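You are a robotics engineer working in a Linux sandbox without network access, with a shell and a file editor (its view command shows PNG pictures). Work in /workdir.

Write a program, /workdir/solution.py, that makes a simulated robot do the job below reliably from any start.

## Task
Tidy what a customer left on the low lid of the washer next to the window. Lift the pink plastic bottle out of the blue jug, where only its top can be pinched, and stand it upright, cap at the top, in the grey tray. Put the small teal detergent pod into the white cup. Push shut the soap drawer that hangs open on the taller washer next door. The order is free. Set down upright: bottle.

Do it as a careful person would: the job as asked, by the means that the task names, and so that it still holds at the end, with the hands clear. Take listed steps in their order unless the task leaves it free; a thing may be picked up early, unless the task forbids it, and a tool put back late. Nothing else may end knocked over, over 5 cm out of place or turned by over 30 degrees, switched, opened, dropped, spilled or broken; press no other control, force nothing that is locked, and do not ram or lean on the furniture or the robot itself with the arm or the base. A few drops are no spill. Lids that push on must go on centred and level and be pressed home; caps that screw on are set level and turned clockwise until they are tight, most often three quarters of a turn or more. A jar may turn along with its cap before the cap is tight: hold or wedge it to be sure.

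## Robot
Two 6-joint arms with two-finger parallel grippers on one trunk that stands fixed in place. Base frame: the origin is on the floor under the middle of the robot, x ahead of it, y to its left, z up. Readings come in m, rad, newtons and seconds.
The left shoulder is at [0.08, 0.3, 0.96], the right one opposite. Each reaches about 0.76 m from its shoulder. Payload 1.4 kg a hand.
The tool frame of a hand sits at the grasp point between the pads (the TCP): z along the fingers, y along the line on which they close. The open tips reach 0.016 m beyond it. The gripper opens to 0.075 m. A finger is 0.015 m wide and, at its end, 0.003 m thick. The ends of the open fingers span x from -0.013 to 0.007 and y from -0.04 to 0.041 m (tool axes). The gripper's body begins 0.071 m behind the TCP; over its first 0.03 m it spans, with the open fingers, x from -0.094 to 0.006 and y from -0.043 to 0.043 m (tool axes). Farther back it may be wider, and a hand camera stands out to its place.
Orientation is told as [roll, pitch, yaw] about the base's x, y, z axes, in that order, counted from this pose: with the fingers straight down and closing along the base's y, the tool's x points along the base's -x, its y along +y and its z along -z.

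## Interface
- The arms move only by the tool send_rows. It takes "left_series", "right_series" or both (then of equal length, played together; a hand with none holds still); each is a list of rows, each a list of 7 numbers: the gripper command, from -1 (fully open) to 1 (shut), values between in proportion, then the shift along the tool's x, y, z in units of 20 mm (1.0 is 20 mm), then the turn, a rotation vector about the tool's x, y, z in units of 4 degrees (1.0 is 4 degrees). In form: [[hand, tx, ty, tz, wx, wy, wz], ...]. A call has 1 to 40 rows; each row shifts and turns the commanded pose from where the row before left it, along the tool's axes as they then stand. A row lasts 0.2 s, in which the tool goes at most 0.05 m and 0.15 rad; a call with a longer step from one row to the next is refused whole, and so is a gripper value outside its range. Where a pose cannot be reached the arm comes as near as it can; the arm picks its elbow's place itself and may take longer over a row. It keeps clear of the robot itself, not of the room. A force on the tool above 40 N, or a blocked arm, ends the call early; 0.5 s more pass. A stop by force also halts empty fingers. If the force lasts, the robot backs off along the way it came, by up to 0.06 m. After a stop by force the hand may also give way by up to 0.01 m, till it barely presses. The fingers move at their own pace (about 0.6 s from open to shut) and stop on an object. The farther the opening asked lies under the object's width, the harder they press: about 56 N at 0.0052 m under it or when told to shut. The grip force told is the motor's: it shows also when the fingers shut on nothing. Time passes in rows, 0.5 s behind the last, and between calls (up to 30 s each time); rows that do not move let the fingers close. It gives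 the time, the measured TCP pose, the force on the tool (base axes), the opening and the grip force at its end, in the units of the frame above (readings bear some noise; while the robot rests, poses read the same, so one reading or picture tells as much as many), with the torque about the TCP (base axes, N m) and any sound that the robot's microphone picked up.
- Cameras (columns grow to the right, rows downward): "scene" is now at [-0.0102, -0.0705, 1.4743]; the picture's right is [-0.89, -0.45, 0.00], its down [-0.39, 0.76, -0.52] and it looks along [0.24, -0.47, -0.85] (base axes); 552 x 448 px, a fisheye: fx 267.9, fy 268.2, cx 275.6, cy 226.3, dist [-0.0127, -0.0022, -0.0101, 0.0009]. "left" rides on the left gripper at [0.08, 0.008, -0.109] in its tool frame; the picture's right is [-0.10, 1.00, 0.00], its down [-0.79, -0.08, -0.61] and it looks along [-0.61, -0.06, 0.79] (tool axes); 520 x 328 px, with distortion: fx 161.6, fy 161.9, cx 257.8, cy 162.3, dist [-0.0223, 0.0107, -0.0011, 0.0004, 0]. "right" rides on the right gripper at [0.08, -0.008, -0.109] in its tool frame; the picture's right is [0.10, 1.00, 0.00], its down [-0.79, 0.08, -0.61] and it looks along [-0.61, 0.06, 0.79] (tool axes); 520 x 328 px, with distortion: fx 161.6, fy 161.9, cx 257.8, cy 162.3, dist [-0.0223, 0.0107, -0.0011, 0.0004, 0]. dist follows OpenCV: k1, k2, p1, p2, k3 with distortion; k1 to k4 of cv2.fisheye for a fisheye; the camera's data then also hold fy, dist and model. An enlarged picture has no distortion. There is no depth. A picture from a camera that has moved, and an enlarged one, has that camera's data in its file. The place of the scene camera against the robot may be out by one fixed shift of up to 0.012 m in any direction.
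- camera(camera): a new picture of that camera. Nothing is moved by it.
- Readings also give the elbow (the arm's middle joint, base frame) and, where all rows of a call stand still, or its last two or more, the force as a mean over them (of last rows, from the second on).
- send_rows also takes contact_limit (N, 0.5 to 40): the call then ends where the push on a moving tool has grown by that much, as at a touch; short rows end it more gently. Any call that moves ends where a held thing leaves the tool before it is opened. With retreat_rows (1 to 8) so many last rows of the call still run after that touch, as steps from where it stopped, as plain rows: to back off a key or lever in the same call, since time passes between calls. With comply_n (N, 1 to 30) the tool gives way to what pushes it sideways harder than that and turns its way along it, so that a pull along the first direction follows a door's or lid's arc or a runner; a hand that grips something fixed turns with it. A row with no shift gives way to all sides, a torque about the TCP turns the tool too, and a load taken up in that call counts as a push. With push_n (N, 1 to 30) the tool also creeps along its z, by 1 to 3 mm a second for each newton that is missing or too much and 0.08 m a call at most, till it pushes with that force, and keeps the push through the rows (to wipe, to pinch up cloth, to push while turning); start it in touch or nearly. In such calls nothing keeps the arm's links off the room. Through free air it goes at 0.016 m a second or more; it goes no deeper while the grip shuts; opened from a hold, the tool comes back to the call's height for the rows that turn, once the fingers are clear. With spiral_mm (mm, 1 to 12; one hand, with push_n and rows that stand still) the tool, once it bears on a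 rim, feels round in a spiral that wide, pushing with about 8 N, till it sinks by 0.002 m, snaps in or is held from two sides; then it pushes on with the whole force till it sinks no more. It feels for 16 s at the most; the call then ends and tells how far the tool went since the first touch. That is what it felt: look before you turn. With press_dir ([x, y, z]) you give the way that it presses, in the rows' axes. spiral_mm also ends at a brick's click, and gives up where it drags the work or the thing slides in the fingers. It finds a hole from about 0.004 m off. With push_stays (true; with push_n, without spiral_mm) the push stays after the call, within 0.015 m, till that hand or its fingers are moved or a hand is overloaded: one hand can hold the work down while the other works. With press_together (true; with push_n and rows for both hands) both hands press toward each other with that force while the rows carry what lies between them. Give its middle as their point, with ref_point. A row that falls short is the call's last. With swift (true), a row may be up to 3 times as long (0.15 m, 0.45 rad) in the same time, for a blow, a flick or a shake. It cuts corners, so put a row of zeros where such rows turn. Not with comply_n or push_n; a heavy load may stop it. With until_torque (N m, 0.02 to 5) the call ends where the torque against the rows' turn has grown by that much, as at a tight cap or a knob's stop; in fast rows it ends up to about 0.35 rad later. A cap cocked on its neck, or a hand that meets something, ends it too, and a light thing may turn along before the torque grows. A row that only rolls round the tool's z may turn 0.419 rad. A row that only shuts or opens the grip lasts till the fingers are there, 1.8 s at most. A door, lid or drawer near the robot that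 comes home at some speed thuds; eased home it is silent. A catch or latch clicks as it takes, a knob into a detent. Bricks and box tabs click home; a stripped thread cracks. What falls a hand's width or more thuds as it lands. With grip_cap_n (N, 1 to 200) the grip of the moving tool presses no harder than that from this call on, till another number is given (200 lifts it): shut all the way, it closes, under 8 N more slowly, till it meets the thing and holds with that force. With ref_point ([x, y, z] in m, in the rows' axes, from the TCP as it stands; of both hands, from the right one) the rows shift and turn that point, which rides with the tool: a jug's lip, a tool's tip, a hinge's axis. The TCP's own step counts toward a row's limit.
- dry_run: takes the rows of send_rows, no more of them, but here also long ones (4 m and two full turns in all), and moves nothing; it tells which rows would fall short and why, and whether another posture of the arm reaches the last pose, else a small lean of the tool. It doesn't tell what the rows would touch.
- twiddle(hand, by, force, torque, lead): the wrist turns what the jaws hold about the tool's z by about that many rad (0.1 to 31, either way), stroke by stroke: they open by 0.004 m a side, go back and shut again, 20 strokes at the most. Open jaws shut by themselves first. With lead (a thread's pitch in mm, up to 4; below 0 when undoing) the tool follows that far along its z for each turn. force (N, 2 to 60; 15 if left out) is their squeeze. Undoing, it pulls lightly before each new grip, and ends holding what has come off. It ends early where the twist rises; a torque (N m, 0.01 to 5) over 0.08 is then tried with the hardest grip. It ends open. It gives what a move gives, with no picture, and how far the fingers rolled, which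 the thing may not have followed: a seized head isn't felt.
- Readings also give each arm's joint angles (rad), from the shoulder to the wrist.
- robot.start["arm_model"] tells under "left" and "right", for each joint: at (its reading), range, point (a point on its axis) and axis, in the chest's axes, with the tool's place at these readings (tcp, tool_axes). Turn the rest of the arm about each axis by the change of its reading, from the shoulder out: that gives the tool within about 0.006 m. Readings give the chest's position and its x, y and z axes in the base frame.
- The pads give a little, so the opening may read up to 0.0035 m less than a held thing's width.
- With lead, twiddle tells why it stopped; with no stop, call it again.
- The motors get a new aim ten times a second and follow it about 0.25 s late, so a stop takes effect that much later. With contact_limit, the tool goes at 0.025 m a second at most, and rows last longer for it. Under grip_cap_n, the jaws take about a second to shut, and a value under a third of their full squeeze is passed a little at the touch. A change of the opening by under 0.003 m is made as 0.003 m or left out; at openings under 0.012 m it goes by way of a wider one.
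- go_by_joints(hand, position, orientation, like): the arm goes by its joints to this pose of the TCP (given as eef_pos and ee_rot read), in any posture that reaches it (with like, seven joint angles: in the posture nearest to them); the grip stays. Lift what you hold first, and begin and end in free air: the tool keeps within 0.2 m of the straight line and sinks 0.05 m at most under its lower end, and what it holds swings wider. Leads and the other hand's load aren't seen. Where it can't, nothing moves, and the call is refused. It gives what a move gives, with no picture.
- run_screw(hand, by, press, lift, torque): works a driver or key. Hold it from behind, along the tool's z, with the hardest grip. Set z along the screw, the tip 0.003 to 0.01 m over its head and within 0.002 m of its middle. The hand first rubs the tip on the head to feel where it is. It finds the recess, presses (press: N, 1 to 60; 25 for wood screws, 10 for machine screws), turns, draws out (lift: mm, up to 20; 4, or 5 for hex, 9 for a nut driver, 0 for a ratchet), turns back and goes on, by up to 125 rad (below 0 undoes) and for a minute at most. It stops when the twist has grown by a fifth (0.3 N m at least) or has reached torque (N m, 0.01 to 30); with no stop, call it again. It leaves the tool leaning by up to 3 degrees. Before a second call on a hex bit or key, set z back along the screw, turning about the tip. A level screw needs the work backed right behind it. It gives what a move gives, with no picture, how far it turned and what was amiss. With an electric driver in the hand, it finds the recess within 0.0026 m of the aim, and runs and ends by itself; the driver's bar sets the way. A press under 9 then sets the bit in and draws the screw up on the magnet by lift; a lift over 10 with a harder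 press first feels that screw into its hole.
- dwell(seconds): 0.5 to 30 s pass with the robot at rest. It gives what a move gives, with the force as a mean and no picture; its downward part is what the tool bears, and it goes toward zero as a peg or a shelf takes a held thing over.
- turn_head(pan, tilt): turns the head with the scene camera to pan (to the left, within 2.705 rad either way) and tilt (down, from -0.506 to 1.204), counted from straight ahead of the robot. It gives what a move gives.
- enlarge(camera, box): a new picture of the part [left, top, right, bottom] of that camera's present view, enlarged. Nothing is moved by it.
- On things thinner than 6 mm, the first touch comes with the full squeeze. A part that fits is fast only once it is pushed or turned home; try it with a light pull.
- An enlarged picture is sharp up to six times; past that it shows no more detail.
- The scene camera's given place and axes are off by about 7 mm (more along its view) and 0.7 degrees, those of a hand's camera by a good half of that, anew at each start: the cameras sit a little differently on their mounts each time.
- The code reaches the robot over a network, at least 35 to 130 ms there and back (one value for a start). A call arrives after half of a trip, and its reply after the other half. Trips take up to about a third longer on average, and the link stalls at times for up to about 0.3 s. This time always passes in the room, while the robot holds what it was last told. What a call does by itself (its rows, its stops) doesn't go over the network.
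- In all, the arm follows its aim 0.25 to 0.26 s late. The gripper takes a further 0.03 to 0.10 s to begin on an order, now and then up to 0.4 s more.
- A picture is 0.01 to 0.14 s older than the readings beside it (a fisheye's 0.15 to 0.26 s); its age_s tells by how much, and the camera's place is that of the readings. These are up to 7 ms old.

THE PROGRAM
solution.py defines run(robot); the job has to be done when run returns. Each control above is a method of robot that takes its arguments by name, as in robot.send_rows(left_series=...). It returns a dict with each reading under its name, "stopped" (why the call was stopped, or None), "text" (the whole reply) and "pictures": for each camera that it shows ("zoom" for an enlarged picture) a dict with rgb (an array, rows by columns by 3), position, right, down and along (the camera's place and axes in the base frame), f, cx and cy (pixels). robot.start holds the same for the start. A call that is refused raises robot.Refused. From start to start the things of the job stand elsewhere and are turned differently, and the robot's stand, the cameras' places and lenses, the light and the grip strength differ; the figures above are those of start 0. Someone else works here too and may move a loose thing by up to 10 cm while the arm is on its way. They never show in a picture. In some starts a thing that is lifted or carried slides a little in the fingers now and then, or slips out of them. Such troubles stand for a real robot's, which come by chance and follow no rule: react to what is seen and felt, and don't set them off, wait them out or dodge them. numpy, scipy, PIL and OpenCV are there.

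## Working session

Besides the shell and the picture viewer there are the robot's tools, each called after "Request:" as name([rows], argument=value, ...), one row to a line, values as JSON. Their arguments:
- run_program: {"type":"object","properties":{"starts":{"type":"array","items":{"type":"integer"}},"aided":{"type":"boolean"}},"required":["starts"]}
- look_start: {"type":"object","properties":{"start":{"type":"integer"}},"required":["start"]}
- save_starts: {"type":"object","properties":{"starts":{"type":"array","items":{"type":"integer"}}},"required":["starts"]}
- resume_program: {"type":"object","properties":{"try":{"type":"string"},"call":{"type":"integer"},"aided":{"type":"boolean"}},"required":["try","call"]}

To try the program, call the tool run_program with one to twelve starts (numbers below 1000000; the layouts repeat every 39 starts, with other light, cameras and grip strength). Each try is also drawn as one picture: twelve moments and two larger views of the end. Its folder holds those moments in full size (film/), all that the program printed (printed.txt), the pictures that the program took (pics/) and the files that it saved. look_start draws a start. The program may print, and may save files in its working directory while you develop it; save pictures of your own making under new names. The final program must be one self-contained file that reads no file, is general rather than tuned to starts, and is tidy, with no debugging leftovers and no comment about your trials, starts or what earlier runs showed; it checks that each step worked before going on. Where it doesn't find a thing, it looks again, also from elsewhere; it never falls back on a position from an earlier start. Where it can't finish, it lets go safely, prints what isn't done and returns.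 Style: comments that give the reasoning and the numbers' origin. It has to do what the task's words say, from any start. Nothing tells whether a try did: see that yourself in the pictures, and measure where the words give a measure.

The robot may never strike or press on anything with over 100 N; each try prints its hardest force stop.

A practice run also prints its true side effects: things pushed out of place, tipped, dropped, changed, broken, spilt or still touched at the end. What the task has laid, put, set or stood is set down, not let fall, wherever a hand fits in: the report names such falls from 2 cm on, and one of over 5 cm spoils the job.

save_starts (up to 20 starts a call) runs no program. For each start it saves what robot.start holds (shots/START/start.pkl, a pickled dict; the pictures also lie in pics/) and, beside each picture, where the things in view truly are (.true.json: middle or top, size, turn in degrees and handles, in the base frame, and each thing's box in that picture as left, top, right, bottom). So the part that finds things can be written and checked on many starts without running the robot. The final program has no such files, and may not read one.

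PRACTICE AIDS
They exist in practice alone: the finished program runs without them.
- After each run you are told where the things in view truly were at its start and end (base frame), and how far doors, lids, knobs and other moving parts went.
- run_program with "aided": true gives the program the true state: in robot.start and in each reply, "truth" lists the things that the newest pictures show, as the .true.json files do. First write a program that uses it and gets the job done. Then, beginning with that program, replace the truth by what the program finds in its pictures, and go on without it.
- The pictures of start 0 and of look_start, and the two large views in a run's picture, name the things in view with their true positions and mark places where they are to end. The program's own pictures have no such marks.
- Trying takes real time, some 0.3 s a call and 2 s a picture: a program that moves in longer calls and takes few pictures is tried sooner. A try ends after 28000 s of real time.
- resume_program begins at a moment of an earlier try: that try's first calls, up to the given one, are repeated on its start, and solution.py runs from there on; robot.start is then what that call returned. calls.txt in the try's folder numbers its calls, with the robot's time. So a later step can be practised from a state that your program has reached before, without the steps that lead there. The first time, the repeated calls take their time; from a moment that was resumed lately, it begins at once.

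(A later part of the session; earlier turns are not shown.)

View /workdir/dev/m.png

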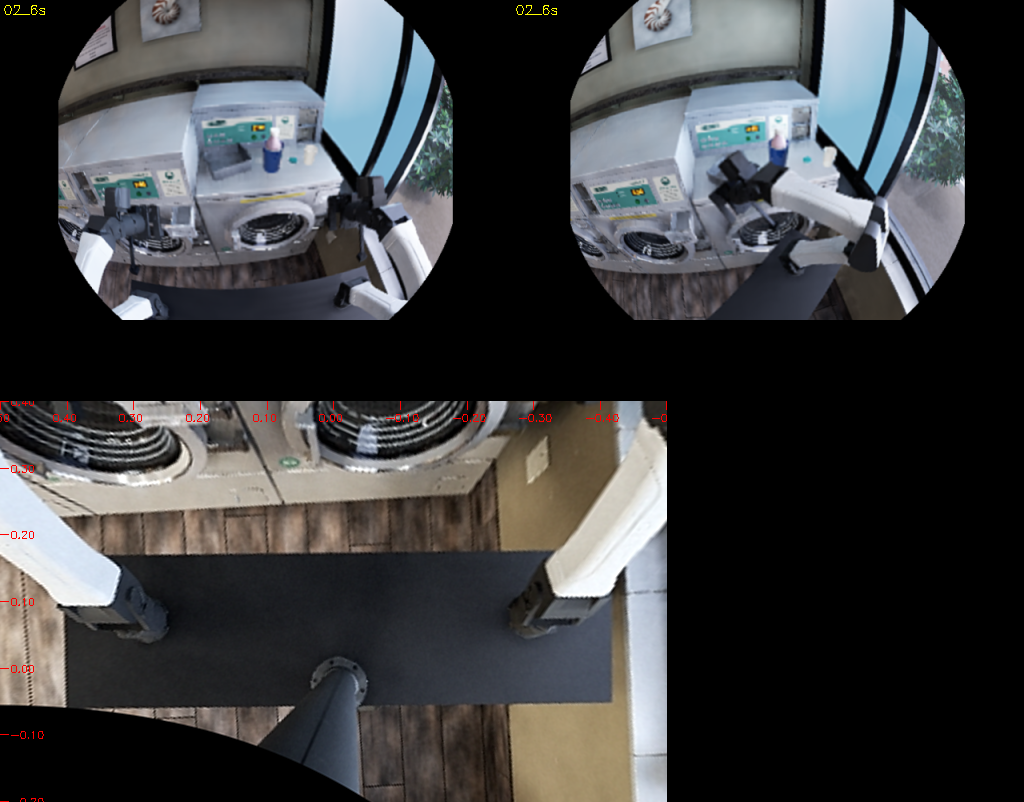

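```bash
cd /workdir/dev; wc -l src/*.py hook.py; cat src/a_geometry.py src/b_room.py
```

```text
  114 src/a_geometry.py
  127 src/b_room.py
  321 src/c_vision.py
  339 src/d_arm.py
  131 src/e_plan.py
  300 src/f_job.py
  104 hook.py
 1436 total
"""Tidy the low washer: drawer shut, pod into the cup, bottle out of the jug into the tray.

All work is done in the washer's frame: the origin lies on the floor under the low washer's
door, x points into the washer, y to the left, z up. The printed control panels are fixed
landmarks in that frame. Every picture, of the head or of a hand, is matched against them and
against the outlines of the things, which tells where the camera and the things truly are.
So the errors of the cameras' mounts and of the soft arms drop out.
"""
import collections
import copy
import itertools

import cv2
import numpy as np
from scipy.spatial.transform import Rotation

X, Y, Z = np.eye(3)


class Trouble(Exception):
    """A step went otherwise than planned; the job looks again and plans anew."""


# ---------------------------------------------------------------------------------------------
# Geometry

def unit(v):
    return v / np.maximum(np.linalg.norm(v, axis=-1, keepdims=True), 1e-9)


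def dot(a, b):
    return (a * b).sum(-1)


def heading(angle):
    """Level unit vectors."""
    return np.stack([np.cos(angle), np.sin(angle), np.zeros_like(angle)], -1)


def bearing(v):
    return np.arctan2(v[..., 1], v[..., 0])


def turn(vector):
    """Rotation matrices of rotation vectors."""
    vector = np.asarray(vector, float)
    return Rotation.from_rotvec(vector.reshape(-1, 3)).as_matrix().reshape(vector.shape + (3,))


def turn_vector(matrix):
    return Rotation.from_matrix(matrix).as_rotvec()


def rotated(matrix, v):
    return (matrix @ np.asarray(v)[..., None])[..., 0]


def grid(*values):
    """All combinations of the values, one to a row."""
    return np.stack(np.meshgrid(*values, indexing="ij"), -1).reshape(-1, len(values))


def steps(half, step):
    """Values from about -half to half."""
    count = int(round(half / step))
    return step * np.arange(-count, count + 1)


def ramp(value, low, high):
    return np.clip((value - low) / (high - low), 0, 1)


def round_solid(*profile):
    """Points on a solid of revolution about z, from (radius, height) pairs."""
    around = heading(np.linspace(0, 2 * np.pi, 36, endpoint=False))
    return np.vstack([radius * around + height * Z for radius, height in profile])


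def square_solid(*profile):
    """Points on a solid with rounded corners, from (half x, half y, corner radius, height)."""
    around = heading(np.radians(grid([0, 90, 180, 270], [1, 23, 45, 67, 89]).sum(1)))
    return np.vstack([np.sign(around) * [x - corner, y - corner, 0] + corner * around + height * Z
                      for x, y, corner, height in profile])


# An edge point is a row of 12 numbers: its place, the edge's direction, the way out of the
# patch that the edge bounds, and the step in RGB on going that way (zeros where any will do).

def edge_points(*columns):
    return np.concatenate(np.broadcast_arrays(*(np.asarray(c, float) for c in columns)), -1)


def straight_edge(start, end, outward, contrast, count):
    share = (np.arange(count)[:, None] + 0.5) / count
    return edge_points(start + share * (end - start), unit(end - start), outward, contrast)


def outline(cloud, eye, contrast, count):
    """Evenly spaced edge points on the silhouette of a convex cloud, as seen from the eye."""
    centre = cloud.mean(0)
    ahead = unit(centre - eye)
    across = unit(np.cross(ahead, [0.001, 0, 1]))
    rays = cloud - eye
    flat = rays @ np.column_stack([across, np.cross(ahead, across)])
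    flat /= np.maximum(rays @ ahead, 1e-3)[:, None]
    hull = cv2.convexHull(flat.astype(np.float32), returnPoints=False)[:, 0]
    hull = np.r_[hull, hull[0]]
    length = np.r_[0, np.cumsum(np.linalg.norm(np.diff(flat[hull], axis=0), axis=1))]
    along = np.interp((np.arange(count) + 0.5) / count * length[-1], length, np.arange(len(hull)))
    start, end = cloud[hull[along.astype(int)]], cloud[hull[along.astype(int) + 1]]
    points = start + (along % 1)[:, None] * (end - start)
    return edge_points(points, unit(end - start), unit(points - centre), contrast)


# ---------------------------------------------------------------------------------------------
# What the washers and the things look like. The lengths (m) and colours were measured in the
# cameras' pictures; the colours only give the direction of the step across an edge.

LID = 0.905
LID_LOW, LID_HIGH = np.array([0.0, -0.335]), np.array([0.275, 0.335])
TEAL, WHITE, GREY = np.array([[60, 135, 130], [210, 208, 205], [150, 152, 165]])
BLACK, YELLOW, BLUE = np.array([[20, 15, 15], [200, 185, 90], [35, 65, 150]])
PANEL_SLOPE = 0.1605
TALL_PANEL = np.array([-0.2902, 0.5492, -0.037])  # the tall washer's panel from the low one's
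WASHER_PITCH = 0.69

JUG_HEIGHT, JUG_RADIUS = 0.13, 0.046
CUP_HEIGHT, CUP_RADIUS = 0.085, 0.031
TRAY_HEIGHT, TRAY_HALF = 0.06, np.array([0.075, 0.095])
POD_HEIGHT, POD_WIDTH = 0.019, 0.043
BOTTLE_RADIUS, CAP_RADIUS = 0.034, 0.018
NECK, CAP_BOTTOM, CAP_TOP = 0.171, 0.179, 0.201
FLOOR_THICKNESS = 0.004  # of the jug and of the tray
DRAWER_SHUT = np.array([-0.012, 0.42, 0.745])  # the middle of its front's lower edge

# Boxes (low corner, high corner) that the arms keep out of.
FURNITURE = {
    "lid": ([-0.010, -0.345, 0], [1, 0.345, LID]),
    "tower": ([0.275, -0.345, 0], [1, 0.345, 1.18]),
    "coin tray": ([0.250, -0.290, 0], [1, -0.180, 0.98]),
    "tall washer": ([-0.015, 0.345, 0], [1, 2, 1.15]),
    "door": ([-0.085, -0.240, 0], [0, 0.240, 0.80]),
    "tall washer's door": ([-0.085, 0.450, 0], [0, 0.930, 0.75]),
    "window": ([-2, -1, 0], [1, -0.400, 2.5]),
}


def on_panel(y, z):
    return np.array([0.2908 + PANEL_SLOPE * (z - 0.964), y, z])


def landmark_edges():
    """The borders of what is printed on the two washers."""
    up = unit(np.array([PANEL_SLOPE, 0, 1]))

    def border(corners, contrast, place=on_panel, sides=None):
        """Corners (y, z) go round the patch anticlockwise, as seen from the front."""
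        points = [place(*corner) for corner in corners]
        edges = []
        for start, end in list(zip(points, points[1:] + points[:1]))[:sides]:
            count = max(2, int(np.linalg.norm(end - start) / 0.012))
            edges.append(straight_edge(start, end, np.cross(X, end - start), contrast, count))
        return np.vstack(edges)

    def box(left, right, bottom, top):
        return [(left, bottom), (right, bottom), (right, top), (left, top)]

    left, right, bottom, top, low, high = 0.3031, -0.0467, 0.9433, 1.0791, 1.039, 1.0515
    angle = np.linspace(0, 2 * np.pi, 12, endpoint=False)[:, None]
    spoke = np.cos(angle) * Y + np.sin(angle) * up
    panel = np.vstack([
        border([(left, low), (left, bottom), (right, bottom), (right, high)], GREY - TEAL, sides=3),
        border([(right, high), (0.1282, high), (0.1492, low), (left, low)], WHITE - TEAL, sides=3),
        border([(right, high), (right, top), (left, top), (left, low)], GREY - WHITE, sides=3),
        border(box(0.0569, -0.0104, 1.0038, 1.0357), TEAL - BLACK),    # price display
        border(box(-0.0667, -0.1669, 0.9464, 1.0748), GREY - WHITE),   # sticker, and its logo
        edge_points(on_panel(-0.1169, 1.0506) + 0.0178 * spoke, np.cross(X, spoke), spoke,
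                    WHITE - TEAL)])
    label = border(box(0.1518, -0.148, 0.8303, 0.8501), GREY - YELLOW,
                   lambda y, z: np.array([-0.008, y, z]))
    return np.vstack([panel, panel + np.r_[TALL_PANEL, np.zeros(9)],
                      label, label + np.r_[WASHER_PITCH * Y, np.zeros(9)]])


LANDMARKS = landmark_edges()

# The convex parts of each thing, from its foot: (points, colour step outward, edge points).
PARTS = {
    "jug": [(round_solid((0.038, 0), (JUG_RADIUS, JUG_HEIGHT)), GREY - BLUE, 60)],
    "cup": [(round_solid((0.025, 0), (CUP_RADIUS, CUP_HEIGHT)), [0, 0, 0], 56)],
    "pod": [(square_solid((0.015, 0.015, 0.007, 0.002), (0.020, 0.020, 0.008, 0.0095),
                          (0.018, 0.018, 0.008, 0.015), (0.012, 0.012, 0.007, POD_HEIGHT)),
             GREY - TEAL, 40)],
    "tray": [(square_solid((*TRAY_HALF, 0.012, 0), (*TRAY_HALF, 0.012, TRAY_HEIGHT)), [1, 1, 1], 70),
             (square_solid((*TRAY_HALF, 0.012, TRAY_HEIGHT)), [1, 1, 1], 50)],
    "bottle": [(round_solid((0.031, 0), (BOTTLE_RADIUS, 0.005), (BOTTLE_RADIUS, 0.126),
                            (0.032, 0.136), (0.016, NECK)), [-60, -30, -40], 90),
               (round_solid((CAP_RADIUS, CAP_BOTTOM), (CAP_RADIUS, CAP_TOP)), [-1, -1, -0.8], 30)],
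    "drawer": [(grid([0], [-0.062, 0.062], [0, 0.095]), [0, 0, 0], 50),
               (grid([-0.028, 0], [-0.04, 0.04], [0.06, 0.067]), [0, 0, 0], 30)],
}


class Body:
    """Something rigid with a place and axes, which a fit may shift and turn about its place."""

    def __init__(self, name, place=(0, 0, 0), axes=np.eye(3), edges=None):
        self.name, self.place, self.axes = name, np.array(place, float), np.array(axes)
        self.fixed_edges = edges

    def nudge(self, step):
        self.place, self.axes = self.place + step[:3], turn(step[3:]) @ self.axes

    def point(self, local):
        return self.place + np.asarray(local) @ self.axes.T

    def clouds(self):
        return [self.point(cloud) for cloud, _, _ in PARTS.get(self.name, [])]

    def screens(self, eye):
        """Clouds that hide what is behind them. What stands in a vessel is before its far half."""
        if self.name not in ("jug", "tray", "cup"):
            return self.clouds()
        cloud = self.clouds()[0]
        return [cloud[(cloud - self.place) @ heading(bearing(eye - self.place)) * side > -0.005]
                for side in (1, -1)]

    def edges(self, eye):
        if self.fixed_edges is None:
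            edges = np.vstack([outline(self.point(cloud), eye, contrast, count)
                               for cloud, contrast, count in PARTS[self.name]])
            # Where the bottle's two parts meet there is no silhouette.
            height = (edges[:, :3] - self.place) @ self.axes[:, 2]
            return edges[(height < NECK - 1e-4) | (height > CAP_BOTTOM + 1e-4)]
        place, along, outward, contrast = np.split(self.fixed_edges, 4, axis=1)
        return edge_points(self.point(place), along @ self.axes.T, outward @ self.axes.T, contrast)


WASHERS = Body("washers", edges=LANDMARKS)
```

```bash
cd /workdir/dev; cat src/c_vision.py
```

```text
# ---------------------------------------------------------------------------------------------
# Pictures, and fitting edges to them

class View(Body):
    """A picture from a camera that rides on a body: the head, or a hand's tool frame."""

    def __init__(self, picture, place, axes):
        """The carrier's place and axes are given in the frame of the picture's own data."""
        super().__init__("view", place, axes)
        camera = np.column_stack([picture[key] for key in ("right", "down", "along")])
        self.mount_place = (np.array(picture["position"]) - self.place) @ self.axes
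        self.mount_axes = self.axes.T @ Rotation.from_matrix(camera).as_matrix()
        self.focal = np.array([picture["f"], picture.get("fy", picture["f"])])
        self.centre = np.array([picture["cx"], picture["cy"]])
        self.fisheye = picture.get("model") == "fisheye"
        self.distortion = picture.get("dist")
        self.image = picture["rgb"].astype(np.float32)
        self.robot_depth = np.full(self.image.shape[:2], 9, np.float32)

    @property
    def eye(self):
        return self.point(self.mount_place)

    def local(self, points):
        return (points - self.eye) @ (self.axes @ self.mount_axes)

    def project(self, points):
        local, d = self.local(points), self.distortion
        flat, depth = local[..., :2], local[..., 2:]
        if self.fisheye:
            radius = np.linalg.norm(flat, axis=-1, keepdims=True) + 1e-9
            angle = np.arctan2(radius, depth)
            a2 = np.minimum(angle, 1.3) ** 2  # the polynomials only hold inside the picture
            flat = flat / radius * angle * (1 + a2 * (d[0] + a2 * (d[1] + a2 * (d[2] + a2 * d[3]))))
        else:
            flat = flat / np.maximum(depth, 1e-3)
            if d is not None:
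                r2, skew = np.minimum(dot(flat, flat), 5)[..., None], np.array([d[3], d[2]])
                radial = 1 + r2 * (d[0] + r2 * (d[1] + r2 * d[4]))
                flat = flat * (radial + 2 * (flat @ skew)[..., None]) + r2 * skew
        return self.centre + self.focal * flat

    def normals(self, edges):
        """The edge points' pixels, and the picture's direction outward across each edge."""
        place = edges[..., :3]
        pixels = self.project(place)
        normal = unit(self.project(place + 1e-4 * edges[..., 3:6]) - pixels)[..., ::-1] * [1, -1]
        outward = self.project(place + 1e-4 * edges[..., 6:9]) - pixels
        return pixels, normal * np.sign(dot(normal, outward))[..., None]

    def depth_map(self, clouds):
        """How far the robot's parts, or these convex clouds, are at each pixel (with 2 to spare)."""
        depth = self.robot_depth.copy()
        for cloud in clouds:
            ahead = cloud[unit(self.local(cloud))[:, 2] > 0.15]
            if len(ahead) > 2:
                hull = cv2.convexHull(np.round(self.project(ahead)).astype(np.int32))
                layer = np.zeros(depth.shape, np.uint8)
                cv2.fillConvexPoly(layer, hull, 1)
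                cv2.polylines(layer, [hull], True, 1, 4)
                distance = np.linalg.norm(cloud - self.eye, axis=1).min()
                depth[(layer > 0) & (depth > distance)] = distance
        return depth

    def depth_before(self, body, bodies):
        return self.depth_map([cloud for other in bodies if other.name != body.name
                               for cloud in other.screens(self.eye)])

    def sees(self, points, depth):
        pixels = self.project(points)
        inside = np.all((pixels > 3) & (pixels < np.array(depth.shape[::-1]) - 4), -1)
        return inside & (sample(depth, pixels)[..., 0] > np.linalg.norm(points - self.eye, axis=-1))


def sample(image, pixels):
    flat = np.clip(pixels, -1e4, 1e4).reshape(-1, 2).astype(np.float32)
    padded = np.pad(flat, ((0, 1000 - len(flat) % 1000), (0, 0))).reshape(-1, 1000, 2)
    values = cv2.remap(image, padded, None, cv2.INTER_LINEAR, borderMode=cv2.BORDER_REPLICATE)
    channels = values.size // (len(padded) * 1000)
    return values.reshape(-1, channels)[:len(flat)].reshape(pixels.shape[:-1] + (channels,))


def edge_strength(inner, outer, contrast):
    """The relative colour step, as far as it goes the expected way; the light drops out."""
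    step = (outer - inner) / ((outer + inner).mean(-1, keepdims=True) / 2 + 25)
    step = 2 * step - step.mean(-1, keepdims=True)  # hue counts double: shading has none
    size = np.linalg.norm(step, axis=-1)
    along = dot(step, unit(contrast))
    return np.where(contrast.any(-1), along * np.abs(along) / (size + 1e-6), size)


def edge_score(view, edges, gap, image):
    """From 0 to 1 for each edge point: is there such an edge within gap pixels of it?"""
    pixels, normal = view.normals(edges)
    inner, outer = sample(image, pixels - gap * normal), sample(image, pixels + gap * normal)
    return np.tanh(np.maximum(edge_strength(inner, outer, edges[..., 9:]), 0) / 0.25)


def match(view, edges, reach):
    """Seeks each edge along its normal. Gives the pixels to it, its weight, and pixels per m."""
    pixels, normal = view.normals(edges)
    offsets = steps(reach + 1.5, 0.5)
    line = pixels[:, None] + offsets[:, None] * normal[:, None]
    along = normal[:, None, ::-1] * [1, -1]
    colours = sum(sample(view.image, line + k * along) for k in (-1, 0, 1)) / 3
    strength = edge_strength(colours[:, :-4], colours[:, 4:], edges[:, None, 9:])
    before, here, after, offsets = strength[:, :-2], strength[:, 1:-1], strength[:, 2:], offsets[3:-3]
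    peak = (here >= before) & (here >= after)
    merit = np.where(peak, np.tanh(here / 0.4), -1) * (1 - 0.4 * (offsets / reach) ** 2)
    best = np.arange(len(edges)), merit.argmax(1)
    curve = np.minimum(before[best] - 2 * here[best] + after[best], -1e-6)
    found = offsets[best[1]] + np.clip(0.25 * (before[best] - after[best]) / curve, -0.5, 0.5)
    slope = np.stack([dot(view.project(edges[:, :3] + 1e-5 * axis) - pixels, normal) / 1e-5
                      for axis in np.eye(3)], 1)
    return found, ramp(here[best], 0.02, 0.12) * peak[best], slope


def blur_of(slope):
    """How far a true edge may lie from the model's: 0.7 pixels of noise and 0.7 mm of shape."""
    return 0.7 * np.hypot(1, 0.001 * np.linalg.norm(slope, axis=1))


def visible_edges(view, body, bodies):
    edges = body.edges(view.eye)
    return edges[view.sees(edges[:, :3], view.depth_before(body, bodies))], len(edges)


def agreement(view, body, bodies):
    """The share of a body's edges that is in view, and the share of those that is found."""
    edges, total = visible_edges(view, body, bodies)
    if not len(edges):
        return 0.0, 0.0
    found, weight, slope = match(view, edges, 4)
    return len(edges) / total, np.mean((weight > 0.15) & (np.abs(found) < 1.6 * blur_of(slope)))


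def fit(views, bodies, spreads, reaches=(8, 5, 3, 3), hiding=None):
    """Shifts and turns views and bodies till the bodies' edges lie on those in the pictures.

    spreads tells for each one that may move how far off it may be now, in 3 shifts and 3 turns.
    """
    slots = {key: slice(6 * i, 6 * i + 6) for i, key in enumerate(spreads)}
    stiffness = np.maximum(np.concatenate(list(spreads.values())), 1e-6) ** -2
    moved = np.zeros(len(stiffness))
    for reach in reaches:
        rows = []
        for view, body in itertools.product(views, bodies):
            edges, _ = visible_edges(view, body, bodies if hiding is None else hiding)
            found, weight, slope = match(view, edges, reach)
            jacobian = np.zeros((len(edges), len(moved)))
            for key, sign in ((body, 1), (view, -1)):
                if key in slots:
                    lever = np.cross(edges[:, :3] - key.place, slope)
                    jacobian[:, slots[key]] = sign * np.hstack([slope, lever])
            rows.append((jacobian, found, weight, blur_of(slope)))
        jacobian, found, weight, blur = (np.concatenate(column) for column in zip(*rows))
        step = np.zeros(len(moved))
        for width in np.geomspace(reach, reach / 4, 6):
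            # Stray edges are weighted down. Neighbours err alike, so four count as one.
            miss = (jacobian @ step - found) / np.maximum(width, 1.5 * blur)
            weighted = jacobian.T * weight / (1 + miss ** 2) ** 2 / (4 * blur ** 2)
            step = np.linalg.solve(weighted @ jacobian + np.diag(stiffness),
                                   weighted @ found - stiffness * moved)
        moved += step
        for key, slot in slots.items():
            key.nudge(step[slot])


def best_few(scores, places, apart, count):
    """Indices of the best scores whose places lie apart from each other."""
    scores, chosen = scores.copy(), []
    while len(chosen) < count and np.isfinite(scores.max()):
        chosen.append(scores.argmax())
        scores[np.linalg.norm(places - places[chosen[-1]], axis=1) < apart] = -np.inf
    return chosen


def align(view, bodies, shift, swing):
    """Corrects a view that may be off by about shift (m) and swing (rad); tells if that worked.

    To the camera such an error looks much like a turn, so turns are tried on a grid first.
    """
    edges = np.vstack([visible_edges(view, body, bodies)[0] for body in bodies])[::2]
    if len(edges) < 20:
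        return False
    span = 2.5 * np.hypot(swing, shift / np.median(np.linalg.norm(edges[:, :3] - view.eye, axis=1)))
    step = max(2.5 / view.focal[0], span / 12)
    turns = grid(steps(span, step), steps(span, step), steps(2 * swing, 0.04))
    turns = turns @ (view.axes @ view.mount_axes).T
    turned = np.repeat(edges[None], len(turns), 0)
    turned[..., :3] = view.eye + (edges[:, :3] - view.eye) @ turn(turns)
    gap = step * view.focal[0]
    scores = edge_score(view, turned, gap, cv2.GaussianBlur(view.image, None, gap / 2)).mean(1)
    trials = []
    for index in best_few(scores, turns, 2.5 * step, 3):
        trial = copy.copy(view)
        trial.nudge(np.r_[np.cross(turns[index], view.place - view.eye), turns[index]])
        fit([trial], bodies, {trial: np.repeat([shift, swing], 3)}, (8, 6, 4, 3))
        shares = np.array([agreement(trial, body, bodies) for body in bodies])
        counts = [len(body.edges(view.eye)) for body in bodies] * shares[:, 0]
        trials.append((counts @ shares[:, 1] / max(counts.sum(), 40), trial))
    share, best = max(trials, key=lambda trial: trial[0])
    view.place, view.axes = best.place, best.axes
    return share > 0.4


def colour_cues(image, grey):
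    """For each thing a map from 0 to 1 of its colour, told from the washers' grey paint."""
    ratio = np.log((cv2.GaussianBlur(image, None, 1) + 8) / (grey + 8)).astype(np.float32)
    red, blue, light = ratio[..., 0] - ratio[..., 1], ratio[..., 2] - ratio[..., 1], ratio.mean(-1)
    return {
        "jug": ramp(blue, 0.15, 0.35) * ramp(-red, 0.0, 0.15),
        "pod": ramp(-red, 0.2, 0.5) * ramp(-blue, -0.3, -0.12),
        "cup": ramp(red - blue, 0.02, 0.12) * ramp(light, -0.4, -0.1),
        "tray": ramp(-light, 0.1, 0.6) * ramp(-np.hypot(red, blue), -0.4, -0.25),
        "bottle": ramp(red, 0.03, 0.12) * ramp(red + blue, 0.02, 0.1) * ramp(light, -0.6, -0.3),
        "yellow": ramp(-blue, 0.15, 0.4) * ramp(red, -0.1, 0.05),
    }


def head_view(picture, base):
    """The head's picture in the washer's frame; its errors turn it about the lens."""
    view = View(picture, picture["position"], np.eye(3))
    view.place, view.axes = base.point(view.place), base.axes
    return view


def base_under(view, picture):
    """The base frame that goes with a corrected head view: the robot stands level on the floor."""
    axes = turn(bearing(view.axes[:, 0]) * Z)
    return Body("base", (view.place - axes @ picture["position"]) * [1, 1, 0], axes)


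def locate_robot(picture):
    """The base frame as a body in the washer's frame; None if the picture shows no panels."""
    view = head_view(picture, Body("base"))
    cues = colour_cues(view.image, np.median(view.image[view.image.mean(-1) > 60], 0))
    # Each panel is teal inside and not around it, and each label is yellow.
    inside = np.array([on_panel(y, z) for y, z in grid(np.linspace(-0.03, 0.29, 7), [0.955, 1.025])])
    around = np.array([on_panel(y, z) for y, z in np.vstack([
        grid(np.linspace(-0.03, 0.29, 4), [0.92, 1.08]), grid([-0.075, 0.33], [0.96, 0.99, 1.02])])])
    label = grid([-0.008], np.linspace(-0.13, 0.13, 7), [0.84])
    patches = [(np.vstack([inside, inside + TALL_PANEL]), cues["pod"], 1.0),
               (np.vstack([around, around + TALL_PANEL]), cues["pod"], -1.0),
               (np.vstack([label, label + WASHER_PITCH * Y]), cues["yellow"], 0.3)]
    # A robot that reaches the lid stands within the first grid; the second is a finer one.
    best = np.array([-0.6, 0.15, 0.0])
    for halves, sizes in (((0.24, 0.4, 1.3), (0.03, 0.03, 0.04)),
                          ((0.04, 0.06, 0.08), (0.008, 0.008, 0.01))):
        stands = best + grid(*map(steps, halves, sizes))
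        places, axes = stands * [1, 1, 0], turn(stands[:, 2:] * Z)
        scores = sum(weight * sample(cue, view.project((points - places[:, None]) @ axes)).mean((1, 2))
                     for points, cue, weight in patches)
        best = stands[scores.argmax()]
    view = head_view(picture, Body("base", best * [1, 1, 0], turn(best[2] * Z)))
    fit([view], [WASHERS], {view: [0.03, 0.03, 0.012, 0.012, 0.012, 0.05]}, (5, 4, 3, 3, 2))
    if scores.max() < 0.35 or agreement(view, WASHERS, [])[1] < 0.3:
        return None
    return base_under(view, picture)


def resting_spread(name, shift):
    """How a thing that stands on the lid, or the drawer on its runners, may be off."""
    if name == "drawer":
        return [shift, 0, 0, 0, 0, 0]
    return [shift, shift, 0, 0, 0, 20 * shift if name in ("pod", "tray") else 0]


def search_drawer(view):
    """The drawer at the opening where its front's outline shows best; None if it isn't seen."""
    drawers = [Body("drawer", DRAWER_SHUT - opening * X) for opening in np.arange(0, 0.18, 0.002)]
    edges = np.array([drawer.edges(view.eye) for drawer in drawers])
    seen = view.sees(edges[..., :3], view.robot_depth)
    drawer = drawers[(edge_score(view, edges, 1.5, view.image) * seen).mean(1).argmax()]
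    fit([view], [drawer], {drawer: resting_spread("drawer", 0.003)}, (3, 3))
    shown, found = agreement(view, drawer, [])
    return drawer if shown > 0.5 and found > 0.4 else None


def search(view, name, bodies):
    """Seeks a thing all over the lid, by its colour and its outline; None if it isn't seen."""
    depth = view.depth_before(Body(name), bodies)
    spots = grid(np.linspace(0.02, 0.25, 8), np.linspace(-0.31, 0.31, 20), [LID])
    paint = spots[view.sees(spots, depth)]
    if len(paint) < 10:
        return None
    colours = sample(view.image, view.project(paint))
    grey = np.median(colours[colours.mean(1) >= np.median(colours.mean(1))], 0)
    cue = colour_cues(view.image, grey)[name]
    size = 0.008 if name == "tray" else 0.005
    shifts = grid(steps(0.04, size), steps(0.04, size), [0])
    yaws = {"tray": np.arange(0, np.pi, 0.16), "pod": np.arange(0, np.pi / 2, 0.4)}.get(name, [0.0])
    poses, scores = [], []
    # The outline hardly changes within 4 cm, so one is made for each cell of the lid.
    for x, y, yaw in grid(np.arange(0.035, 0.25, 0.08), np.arange(-0.28, 0.3, 0.08), yaws):
        body = Body(name, [x, y, LID], turn(yaw * Z))
        # It stands clear of the tower and of the tall washer.
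        back_left = np.vstack(body.clouds())[:, :2].max(0)
        free = shifts[np.all(back_left + shifts[:, :2] < [0.29, 0.355], 1)]
        if not len(free):
            continue
        edges = body.edges(view.eye)[::2] + np.pad(free, ((0, 0), (0, 9)))[:, None]
        pixels, normal = view.normals(edges)
        gap = max(1.5, 0.8 * size * view.focal[0] / np.linalg.norm(body.place - view.eye))
        inner, outer = sample(cue, pixels - gap * normal), sample(cue, pixels + gap * normal)
        deep = sample(cue, (pixels + pixels.mean(1, keepdims=True)) / 2)
        merit = (inner + deep - outer)[..., 0] + edge_score(view, edges, gap, view.image)
        seen = view.sees(edges[..., :3], depth)
        scores.append((merit * seen).sum(1) / np.maximum(seen.sum(1), 0.7 * seen.shape[1]) / 3)
        poses.append(free + [x, y, yaw])
    poses, scores = np.vstack(poses), np.concatenate(scores)
    trials = []
    for index in best_few(scores, poses * [1, 1, 0.04], 0.02, 3):
        body = Body(name, [*poses[index, :2], LID], turn(poses[index, 2] * Z))
        fit([view], [body], {body: resting_spread(name, 0.01)}, (6, 4, 3), bodies)
        trials.append((scores[index], agreement(view, body, bodies)[1], body))
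    score, share, body = max(trials, key=lambda trial: trial[0] + trial[1])
    search.last = score, share, body
    return body if score > 0.35 and share > 0.4 else None
```

```bash
cd /workdir/dev; cat src/d_arm.py
```

```text
# ---------------------------------------------------------------------------------------------
# The arms. Link lengths and limits are those of robot.start["arm_model"]. A posture is
# (bearing, lean of the upper arm, bend of the elbow, lean of the wrist, swing, roll), with the
# leans counted outward from straight up.

SHOULDER_OFFSET, UPPER_ARM, FOREARM, WRIST = 0.02, 0.264, 0.2522, 0.074
HAND_LENGTH, HAND_OFFSET, FOREARM_KINK = 0.1663, 0.044, 0.240
LEAST_BEND = 0.2  # with a straighter elbow the arm follows its rows badly; it costs 2.6 mm of reach
FULL_OPEN = 0.075
PLATFORM = ([-0.06, -0.41, 0.8], [0.175, 0.41, 0.9])  # what the arms stand on, in the base frame
ENOUGH_ROOM = 0.025  # some five times what a hand is off after a look

Path = collections.namedtuple("Path", "worth option places axes")

# The right-hand finger at zero opening, measured in the hand's camera: its inner face's upper
# edge, and the outer edge of its underside.
FINGER_TOP = np.array([[0.002, 0, 0.0161], [-0.008, 0, 0.0126], [-0.020, 0, -0.0031],
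                       [-0.032, 0, -0.0226], [-0.046, 0, -0.0427]])
FINGER_BOTTOM = np.array([[0.007, 0.0015, 0.015], [0.007, 0.0037, 0.004], [0.007, 0.0058, -0.010],
                          [0.007, 0.0117, -0.025], [0.007, 0.0202, -0.045]])
FINGER_BASE = np.array([[0.007, 0.026, -0.055], [0.007, 0.026, -0.068], [-0.04, 0.022, -0.06],
                        [-0.1, 0.01, -0.06]])
FINGER = np.vstack([FINGER_TOP, FINGER_BOTTOM, FINGER_BASE])
# The rest of the hand as balls (x, y, z, radius) in the tool frame.
RAIL = grid([-0.002, -0.044, -0.086], [-0.038, 0, 0.038], [-0.077], [0.01])
MOTOR = grid([-HAND_OFFSET], [0], [-0.11, -0.14, -0.17], [0.033])
CAMERA = np.array([[0.01, 0, -0.118, 0.01], [0.035, 0, -0.118, 0.01], [0.06, 0, -0.118, 0.01],
                   [0.085, 0, -0.118, 0.021]])
HAND_BALLS = np.vstack([RAIL, MOTOR, CAMERA])

# Round things as (heights, radii), for keeping clear of them.
PROFILES = {"jug": ([0, JUG_HEIGHT], [0.038, JUG_RADIUS]),
            "cup": ([0, CUP_HEIGHT], [0.025, CUP_RADIUS]),
            "pod": ([0, POD_HEIGHT], [0.028, 0.028]),
            "bottle": ([0, 0.135, NECK, CAP_TOP], [BOTTLE_RADIUS, BOTTLE_RADIUS, 0.018, 0.018])}
BOXES = {"tray": ([*-TRAY_HALF, 0], [*TRAY_HALF, TRAY_HEIGHT]),
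         "drawer": ([-0.028, -0.062, 0], [0.2, 0.062, 0.095])}


def signed_distance(*beyond):
    """From how far a point lies beyond a solid's faces in each direction."""
    outside = np.sqrt(sum(np.maximum(each, 0) ** 2 for each in beyond))
    return outside + np.minimum(np.maximum.reduce(beyond), 0)


def box_distance(points, low, high):
    return signed_distance(*(np.maximum(low[i] - points[..., i], points[..., i] - high[i])
                             for i in range(3)))


def thing_distance(points, body):
    local = (points - body.place) @ body.axes
    if body.name in BOXES:
        return box_distance(local, *BOXES[body.name])
    heights, radii = PROFILES[body.name]
    height = local[..., 2]
    return signed_distance(np.hypot(local[..., 0], local[..., 1]) - np.interp(height, heights, radii),
                           np.maximum(-height, height - heights[-1]))


def hand_axes(way, pitch):
    """Tool axes with a level closing line; the fingers point that way, pitch up from straight down."""
    way, pitch = np.broadcast_arrays(way, pitch)
    out, sin, cos = heading(way), np.sin(pitch)[..., None], np.cos(pitch)[..., None]
    return np.stack([-cos * out - sin * Z, np.cross(Z, out), sin * out - cos * Z], -1)


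def fingers(points, width):
    """Both fingers, from points on one."""
    right = points + width / 2 * Y
    return right, right * [1, -1, 1]


def around_ball(centre, radius):
    directions = grid(*[[-1, 0, 1]] * 3)
    return centre + radius * unit(directions[directions.any(1)])


class Arm:
    """One arm, with what is known of its errors. Places and axes are true ones, not readings."""

    def __init__(self, robot, side, base, things):
        self.robot, self.side, self.base, self.things = robot, side, base, things
        self.sign = 1 if side == "left" else -1
        self.shift, self.twist = np.zeros(3), np.eye(3)  # truth against readings
        self.lens_shift = None  # the camera against its nominal place, once it has been measured
        self.width = FULL_OPEN  # the opening asked for
        self.load = None  # the held thing, in the tool frame
        self.read(robot.start)
        self.aim = self.posture  # what the motors were last told

    # Kinematics

    @property
    def pivot(self):
        return self.base.point([0.06, 0.3 * self.sign, 0.96]) + self.shift

    def way_to(self, place):
        return bearing(place - self.pivot)

    def chain(self, posture):
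        """The tool's place and its axes as read; the shoulder, the elbow and both wrist joints."""
        way, upper, bend, wrist, swing, roll = np.moveaxis(posture[..., None], -2, 0)
        out = heading(way[..., 0]) @ self.base.axes.T

        def leaning(angle):
            return np.sin(angle) * out + np.cos(angle) * Z

        joints = np.cumsum([self.pivot + SHOULDER_OFFSET * out, UPPER_ARM * leaning(upper),
                            FOREARM * leaning(upper + bend), WRIST * leaning(wrist)], 0)
        z = np.cos(swing) * leaning(wrist) + np.sin(swing) * np.cross(Z, out)
        unrolled = leaning(wrist + np.pi / 2)
        x = np.cos(roll) * unrolled + np.sin(roll) * np.cross(z, unrolled)
        place = joints[3] + HAND_LENGTH * z + HAND_OFFSET * x
        return place, np.stack([x, np.cross(z, x), z], -1), np.moveaxis(joints, 0, -2)

    def pose(self, posture=None):
        place, axes, _ = self.chain(self.posture if posture is None else posture)
        return place, axes @ self.twist

    def solve(self, place, axes, least_bend=LEAST_BEND):
        """The posture for a pose, and whether the arm can take it."""
        axes = self.base.axes.T @ axes @ self.twist.T
        x, z = axes[..., 0], axes[..., 2]
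        joint = (place - self.pivot) @ self.base.axes - HAND_OFFSET * x - HAND_LENGTH * z
        way = bearing(joint)
        out = heading(way)
        swing = np.arcsin(np.clip(dot(z, np.cross(Z, out)), -1, 1))
        wrist = np.arctan2(dot(z, out), z[..., 2]) % (2 * np.pi)
        far = dot(joint, out) - SHOULDER_OFFSET - WRIST * np.sin(wrist)
        high = joint[..., 2] - WRIST * np.cos(wrist)
        cosine = (far ** 2 + high ** 2 - UPPER_ARM ** 2 - FOREARM ** 2) / (2 * UPPER_ARM * FOREARM)
        bend = np.arccos(np.clip(cosine, -1, np.cos(least_bend)))
        upper = np.arctan2(far, high) - np.arctan2(FOREARM * np.sin(bend),
                                                   UPPER_ARM + FOREARM * np.cos(bend))
        unrolled = np.cos(wrist)[..., None] * out - np.sin(wrist)[..., None] * Z
        roll = np.arctan2(dot(x, np.cross(z, unrolled)), dot(x, unrolled))
        # Each joint stays some 0.1 rad short of its end.
        possible = ((cosine <= np.cos(least_bend)) & (bend < 2.72) & (np.abs(upper - 0.26) < 1.7)
                    & (np.abs(wrist - upper - bend - FOREARM_KINK) < 1.45) & (np.abs(way) < 2.45)
                    & (np.abs(swing) < 1.4) & (np.abs(roll) < 1.95))
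        return np.stack(np.broadcast_arrays(way, upper, bend, wrist, swing, roll), -1), possible

    def read(self, reply):
        angles = Rotation.from_euler("xyz", reply[self.side + "_ee_rot"]).as_matrix()
        axes = self.base.axes @ angles @ np.diag([-1, 1, -1]) @ self.twist
        place = self.base.point(reply[self.side + "_eef_pos"]) + self.shift
        self.posture = self.solve(place, axes, 0)[0]
        self.gap = reply[self.side + "_grip_width"]
        self.force = self.base.axes @ reply[self.side + "_force"]

    def correct(self, place, axes):
        """Takes note that the tool truly has this pose now."""
        believed, read_axes, _ = self.chain(self.posture)
        self.shift, self.twist = self.shift + place - believed, read_axes.T @ axes

    def held(self):
        place, axes = self.pose()
        return Body(self.load.name, place + axes @ self.load.place, axes @ self.load.axes)

    def note_held(self, body):
        place, axes = self.pose()
        self.load = Body(body.name, (body.place - place) @ axes, axes.T @ body.axes)

    # Shape

    def hand_clouds(self):
        """The hand's convex parts in the tool frame."""
        parts = [np.vstack([around_ball(ball[:3], ball[3]) for ball in balls])
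                 for balls in (RAIL, MOTOR)]
        return [*fingers(FINGER, self.gap), *parts]

    def clouds(self, posture=None):
        """What the arm hides from the head, with 12 mm to spare for what isn't known of its pose."""
        place, axes, joints = self.chain(self.posture if posture is None else posture)
        stalk = np.vstack([around_ball(ball[:3], ball[3]) for ball in CAMERA])
        hand = [place + around_ball(part[:, None], 0.012).reshape(-1, 3) @ (axes @ self.twist).T
                for part in self.hand_clouds() + [stalk]]
        return hand + [np.vstack([around_ball(start, 0.07), around_ball(end, 0.07)])
                       for start, end in zip(joints, joints[1:])]

    def clearance(self, posture, touching=(), width=None, empty=False):
        """How far the arm and its load stay from everything.

        What is named as touching may be met by the fingers and the load, not by the rest.
        """
        place, axes, joints = self.chain(posture)
        ends = list(fingers(FINGER, width or max(self.width, self.gap)))
        if self.load and not empty:
            ends.append(np.vstack(self.load.clouds())[::6])
        ends = np.vstack(ends)
        tool = np.vstack([ends, HAND_BALLS[:, :3]]) @ np.swapaxes(axes @ self.twist, -1, -2)
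        points = np.concatenate([place[..., None, :] + tool, joints[..., 1:, :]], -2)
        radii = np.r_[np.zeros(len(ends)), HAND_BALLS[:, 3], 0.06, 0.055, 0.05]
        gaps = {name: box_distance(points, *box) for name, box in FURNITURE.items()}
        gaps.update({name: thing_distance(points, body) for name, body in self.things.items()})
        gaps["platform"] = box_distance((points - self.shift - self.base.place) @ self.base.axes,
                                        *PLATFORM)
        return np.min([(gap - radii)[..., len(ends) * (name in touching):].min(-1)
                       for name, gap in gaps.items()], 0)

    def best_path(self, places, axes, penalty, margin=ENOUGH_ROOM, **contact):
        """Of many paths (option, pose along it), the one with most room, less its penalty.

        Room is the least of the clearance, a margin given, and what reach is left to spare.
        """
        places, axes = np.broadcast_arrays(places[..., None], axes)
        places = places[..., 0]
        postures, possible = self.solve(places, axes)
        bend = postures[..., 2].min(-1)
        spare = (UPPER_ARM + FOREARM) * (np.cos(LEAST_BEND / 2) - np.cos(bend / 2))
        limit = np.minimum(np.minimum(margin, ENOUGH_ROOM), 0.003 + 2.5 * spare)
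        hope = np.where(possible.all(-1), limit - penalty, -np.inf)
        best = Path(-np.inf, None, None, None)
        # Clearance takes long to work out, so the most hopeful options come first.
        for batch in np.array_split(np.argsort(-hope), len(hope) // 60 + 1):
            if hope[batch[0]] <= best.worth:
                break
            room = self.clearance(postures[batch], **contact).min(-1)
            worth = np.where(room > 0.003, np.minimum(hope[batch], room - penalty[batch]), -np.inf)
            if worth.max() > best.worth:
                index = batch[worth.argmax()]
                best = Path(worth.max(), index, places[index], axes[index])
        return best

    # Motion

    def send(self, rows, **options):
        for first in range(0, len(rows), 40):
            reply = self.robot.send_rows(**{self.side + "_series": rows[first:first + 40]}, **options)
            self.read(reply)
            if reply["stopped"]:
                self.aim = self.posture  # a stop drops the command where the arm has got to
                return reply["stopped"]
        return None

    def row(self, shift=(0, 0, 0), rotation=(0, 0, 0)):
        return [1 - 2 * self.width / FULL_OPEN, *(np.array(shift) / 0.02).tolist(),
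                *(np.degrees(rotation) / 4).tolist()]

    def command(self, legs, speed, **options):
        """Leads the motors' aim along legs (arrays of postures), easing in and out of each.

        The speed is in m/s; a turn of 1 rad counts as 0.25 m. Gives why it was stopped, if it was.
        """
        aims = [self.aim]
        for leg in legs:
            leg = np.vstack([aims[-1], leg])
            fine = np.linspace(leg[:-1], leg[1:], 9, axis=1).reshape(-1, 6)
            places, axes, _ = self.chain(fine)
            turns = np.linalg.norm(turn_vector(np.swapaxes(axes[:-1], 1, 2) @ axes[1:]), axis=1)
            lengths = np.maximum(np.linalg.norm(np.diff(places, axis=0), axis=1), 0.25 * turns)
            gone = np.r_[0, np.cumsum(lengths + 1e-9)]
            time = np.linspace(0, 1, int(1.5 * gone[-1] / (0.2 * speed)) + 2)[1:]
            share = time * time * (3 - 2 * time)  # its top speed is 1.5 times the mean
            aims += list(np.column_stack([np.interp(share * gone[-1], gone, q) for q in fine.T]))
        places, axes, _ = self.chain(np.array(aims))
        back = np.swapaxes(axes[:-1], 1, 2)
        rows = map(self.row, rotated(back, np.diff(places, axis=0)), turn_vector(back @ axes[1:]))
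        self.aim = aims[-1]
        return self.send(list(rows), **options)

    def follow(self, legs, speed):
        stopped = self.command(legs, speed)
        if stopped:
            raise Trouble(f"the {self.side} arm was stopped: {stopped}")

    def leading(self, postures):
        """Aims for these postures with the lead that the soft joints need at present."""
        aims = postures + np.clip(self.aim - self.posture, -0.08, 0.08)
        aims[..., 2] = np.maximum(aims[..., 2], LEAST_BEND)
        return aims

    def reach(self, place, axes):
        """The posture for a pose that has to be met; 4 mm of shortfall are let pass."""
        posture, possible = self.solve(place, axes)
        short = np.linalg.norm(self.pose(posture)[0] - place, axis=-1)
        if not np.all(possible | ((short > 1e-6) & (short < 0.004))):
            raise Trouble(f"the {self.side} arm doesn't reach")
        return posture

    def settle(self, posture, within):
        """Friction and weight leave the arm off its aim, so the aim is led on by what is missing."""
        goal_place, goal_axes = self.pose(posture)
        for _ in range(6):
            place, axes = self.pose()
            if (np.linalg.norm(place - goal_place) < within
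                    and 0.08 * np.linalg.norm(turn_vector(axes.T @ goal_axes)) < within):
                return
            self.follow([self.leading(posture)], 0.1)

    def glide(self, place, axes, speed=0.06, within=0.0015):
        """Goes in a straight line to a pose."""
        here, here_axes = self.pose()
        share = np.linspace(0, 1, 6)[1:, None]
        rotation = turn(share * turn_vector(here_axes.T @ axes))
        path = self.solve(here + share * (place - here), here_axes @ rotation)[0]
        goal = self.reach(place, axes)
        self.follow([self.leading(path)], speed)
        self.settle(goal, within)

    def detours(self, posture):
        """A posture, and others near it that are drawn back and raised."""
        place, axes = self.pose(posture)
        out = heading(self.way_to(place))
        back, up, tilt = grid([0, 0.04, 0.1, 0.2], [0, 0.04, 0.09, 0.16], [0, 1.6]).T[:, 2:, None]
        # Tilting with the rise, as if about the shoulder, keeps a far hand in reach.
        others, possible = self.solve(place - back * out + up * Z,
                                      turn(up * tilt * np.cross(out, Z)) @ axes)
        return np.vstack([posture, np.unique(others[possible], axis=0)])

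    def leg_costs(self, starts, ends):
        """A leg costs its length in joint space, and much more where it comes near anything."""
        starts, ends = np.broadcast_arrays(starts, ends)
        room = self.clearance(np.linspace(starts, ends, 14, axis=-2))
        length = np.linalg.norm((ends - starts) * [0.6, 0.3, 0.2, 0.5, 0.3, 0.2], axis=-1)
        return length * (1 + 30 * (ramp(-room, -0.04, 0.04) ** 2).mean(-1) * 4), room.min(-1)

    def travel(self, place, axes, speed=0.15):
        """Goes to a pose around whatever is in the way."""
        goal = self.reach(place, axes)
        first, last = self.detours(self.posture), self.detours(goal)
        parts = [self.leg_costs(self.posture, first[:, None]), self.leg_costs(first[:, None], last),
                 self.leg_costs(last, goal)]
        # No route may come nearer to anything than 8 mm, or than its two ends have to.
        least = min(0.008, self.clearance(np.array([self.posture, goal])).min() - 0.002)
        cost = sum(np.where(room < least, np.inf, cost) for cost, room in parts)
        if not np.isfinite(cost.min()):
            raise Trouble(f"the {self.side} arm has no free way")
        i, j = np.unravel_index(cost.argmin(), cost.shape)
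        legs = np.array([first[i], last[j], goal])[[i > 0, True, j > 0]]
        self.follow(self.leading(legs) if self.load else legs, speed)
        self.settle(goal, 0.004)

    def grip(self, width, force=200):
        self.width = width
        self.send([self.row()], grip_cap_n=force)
```

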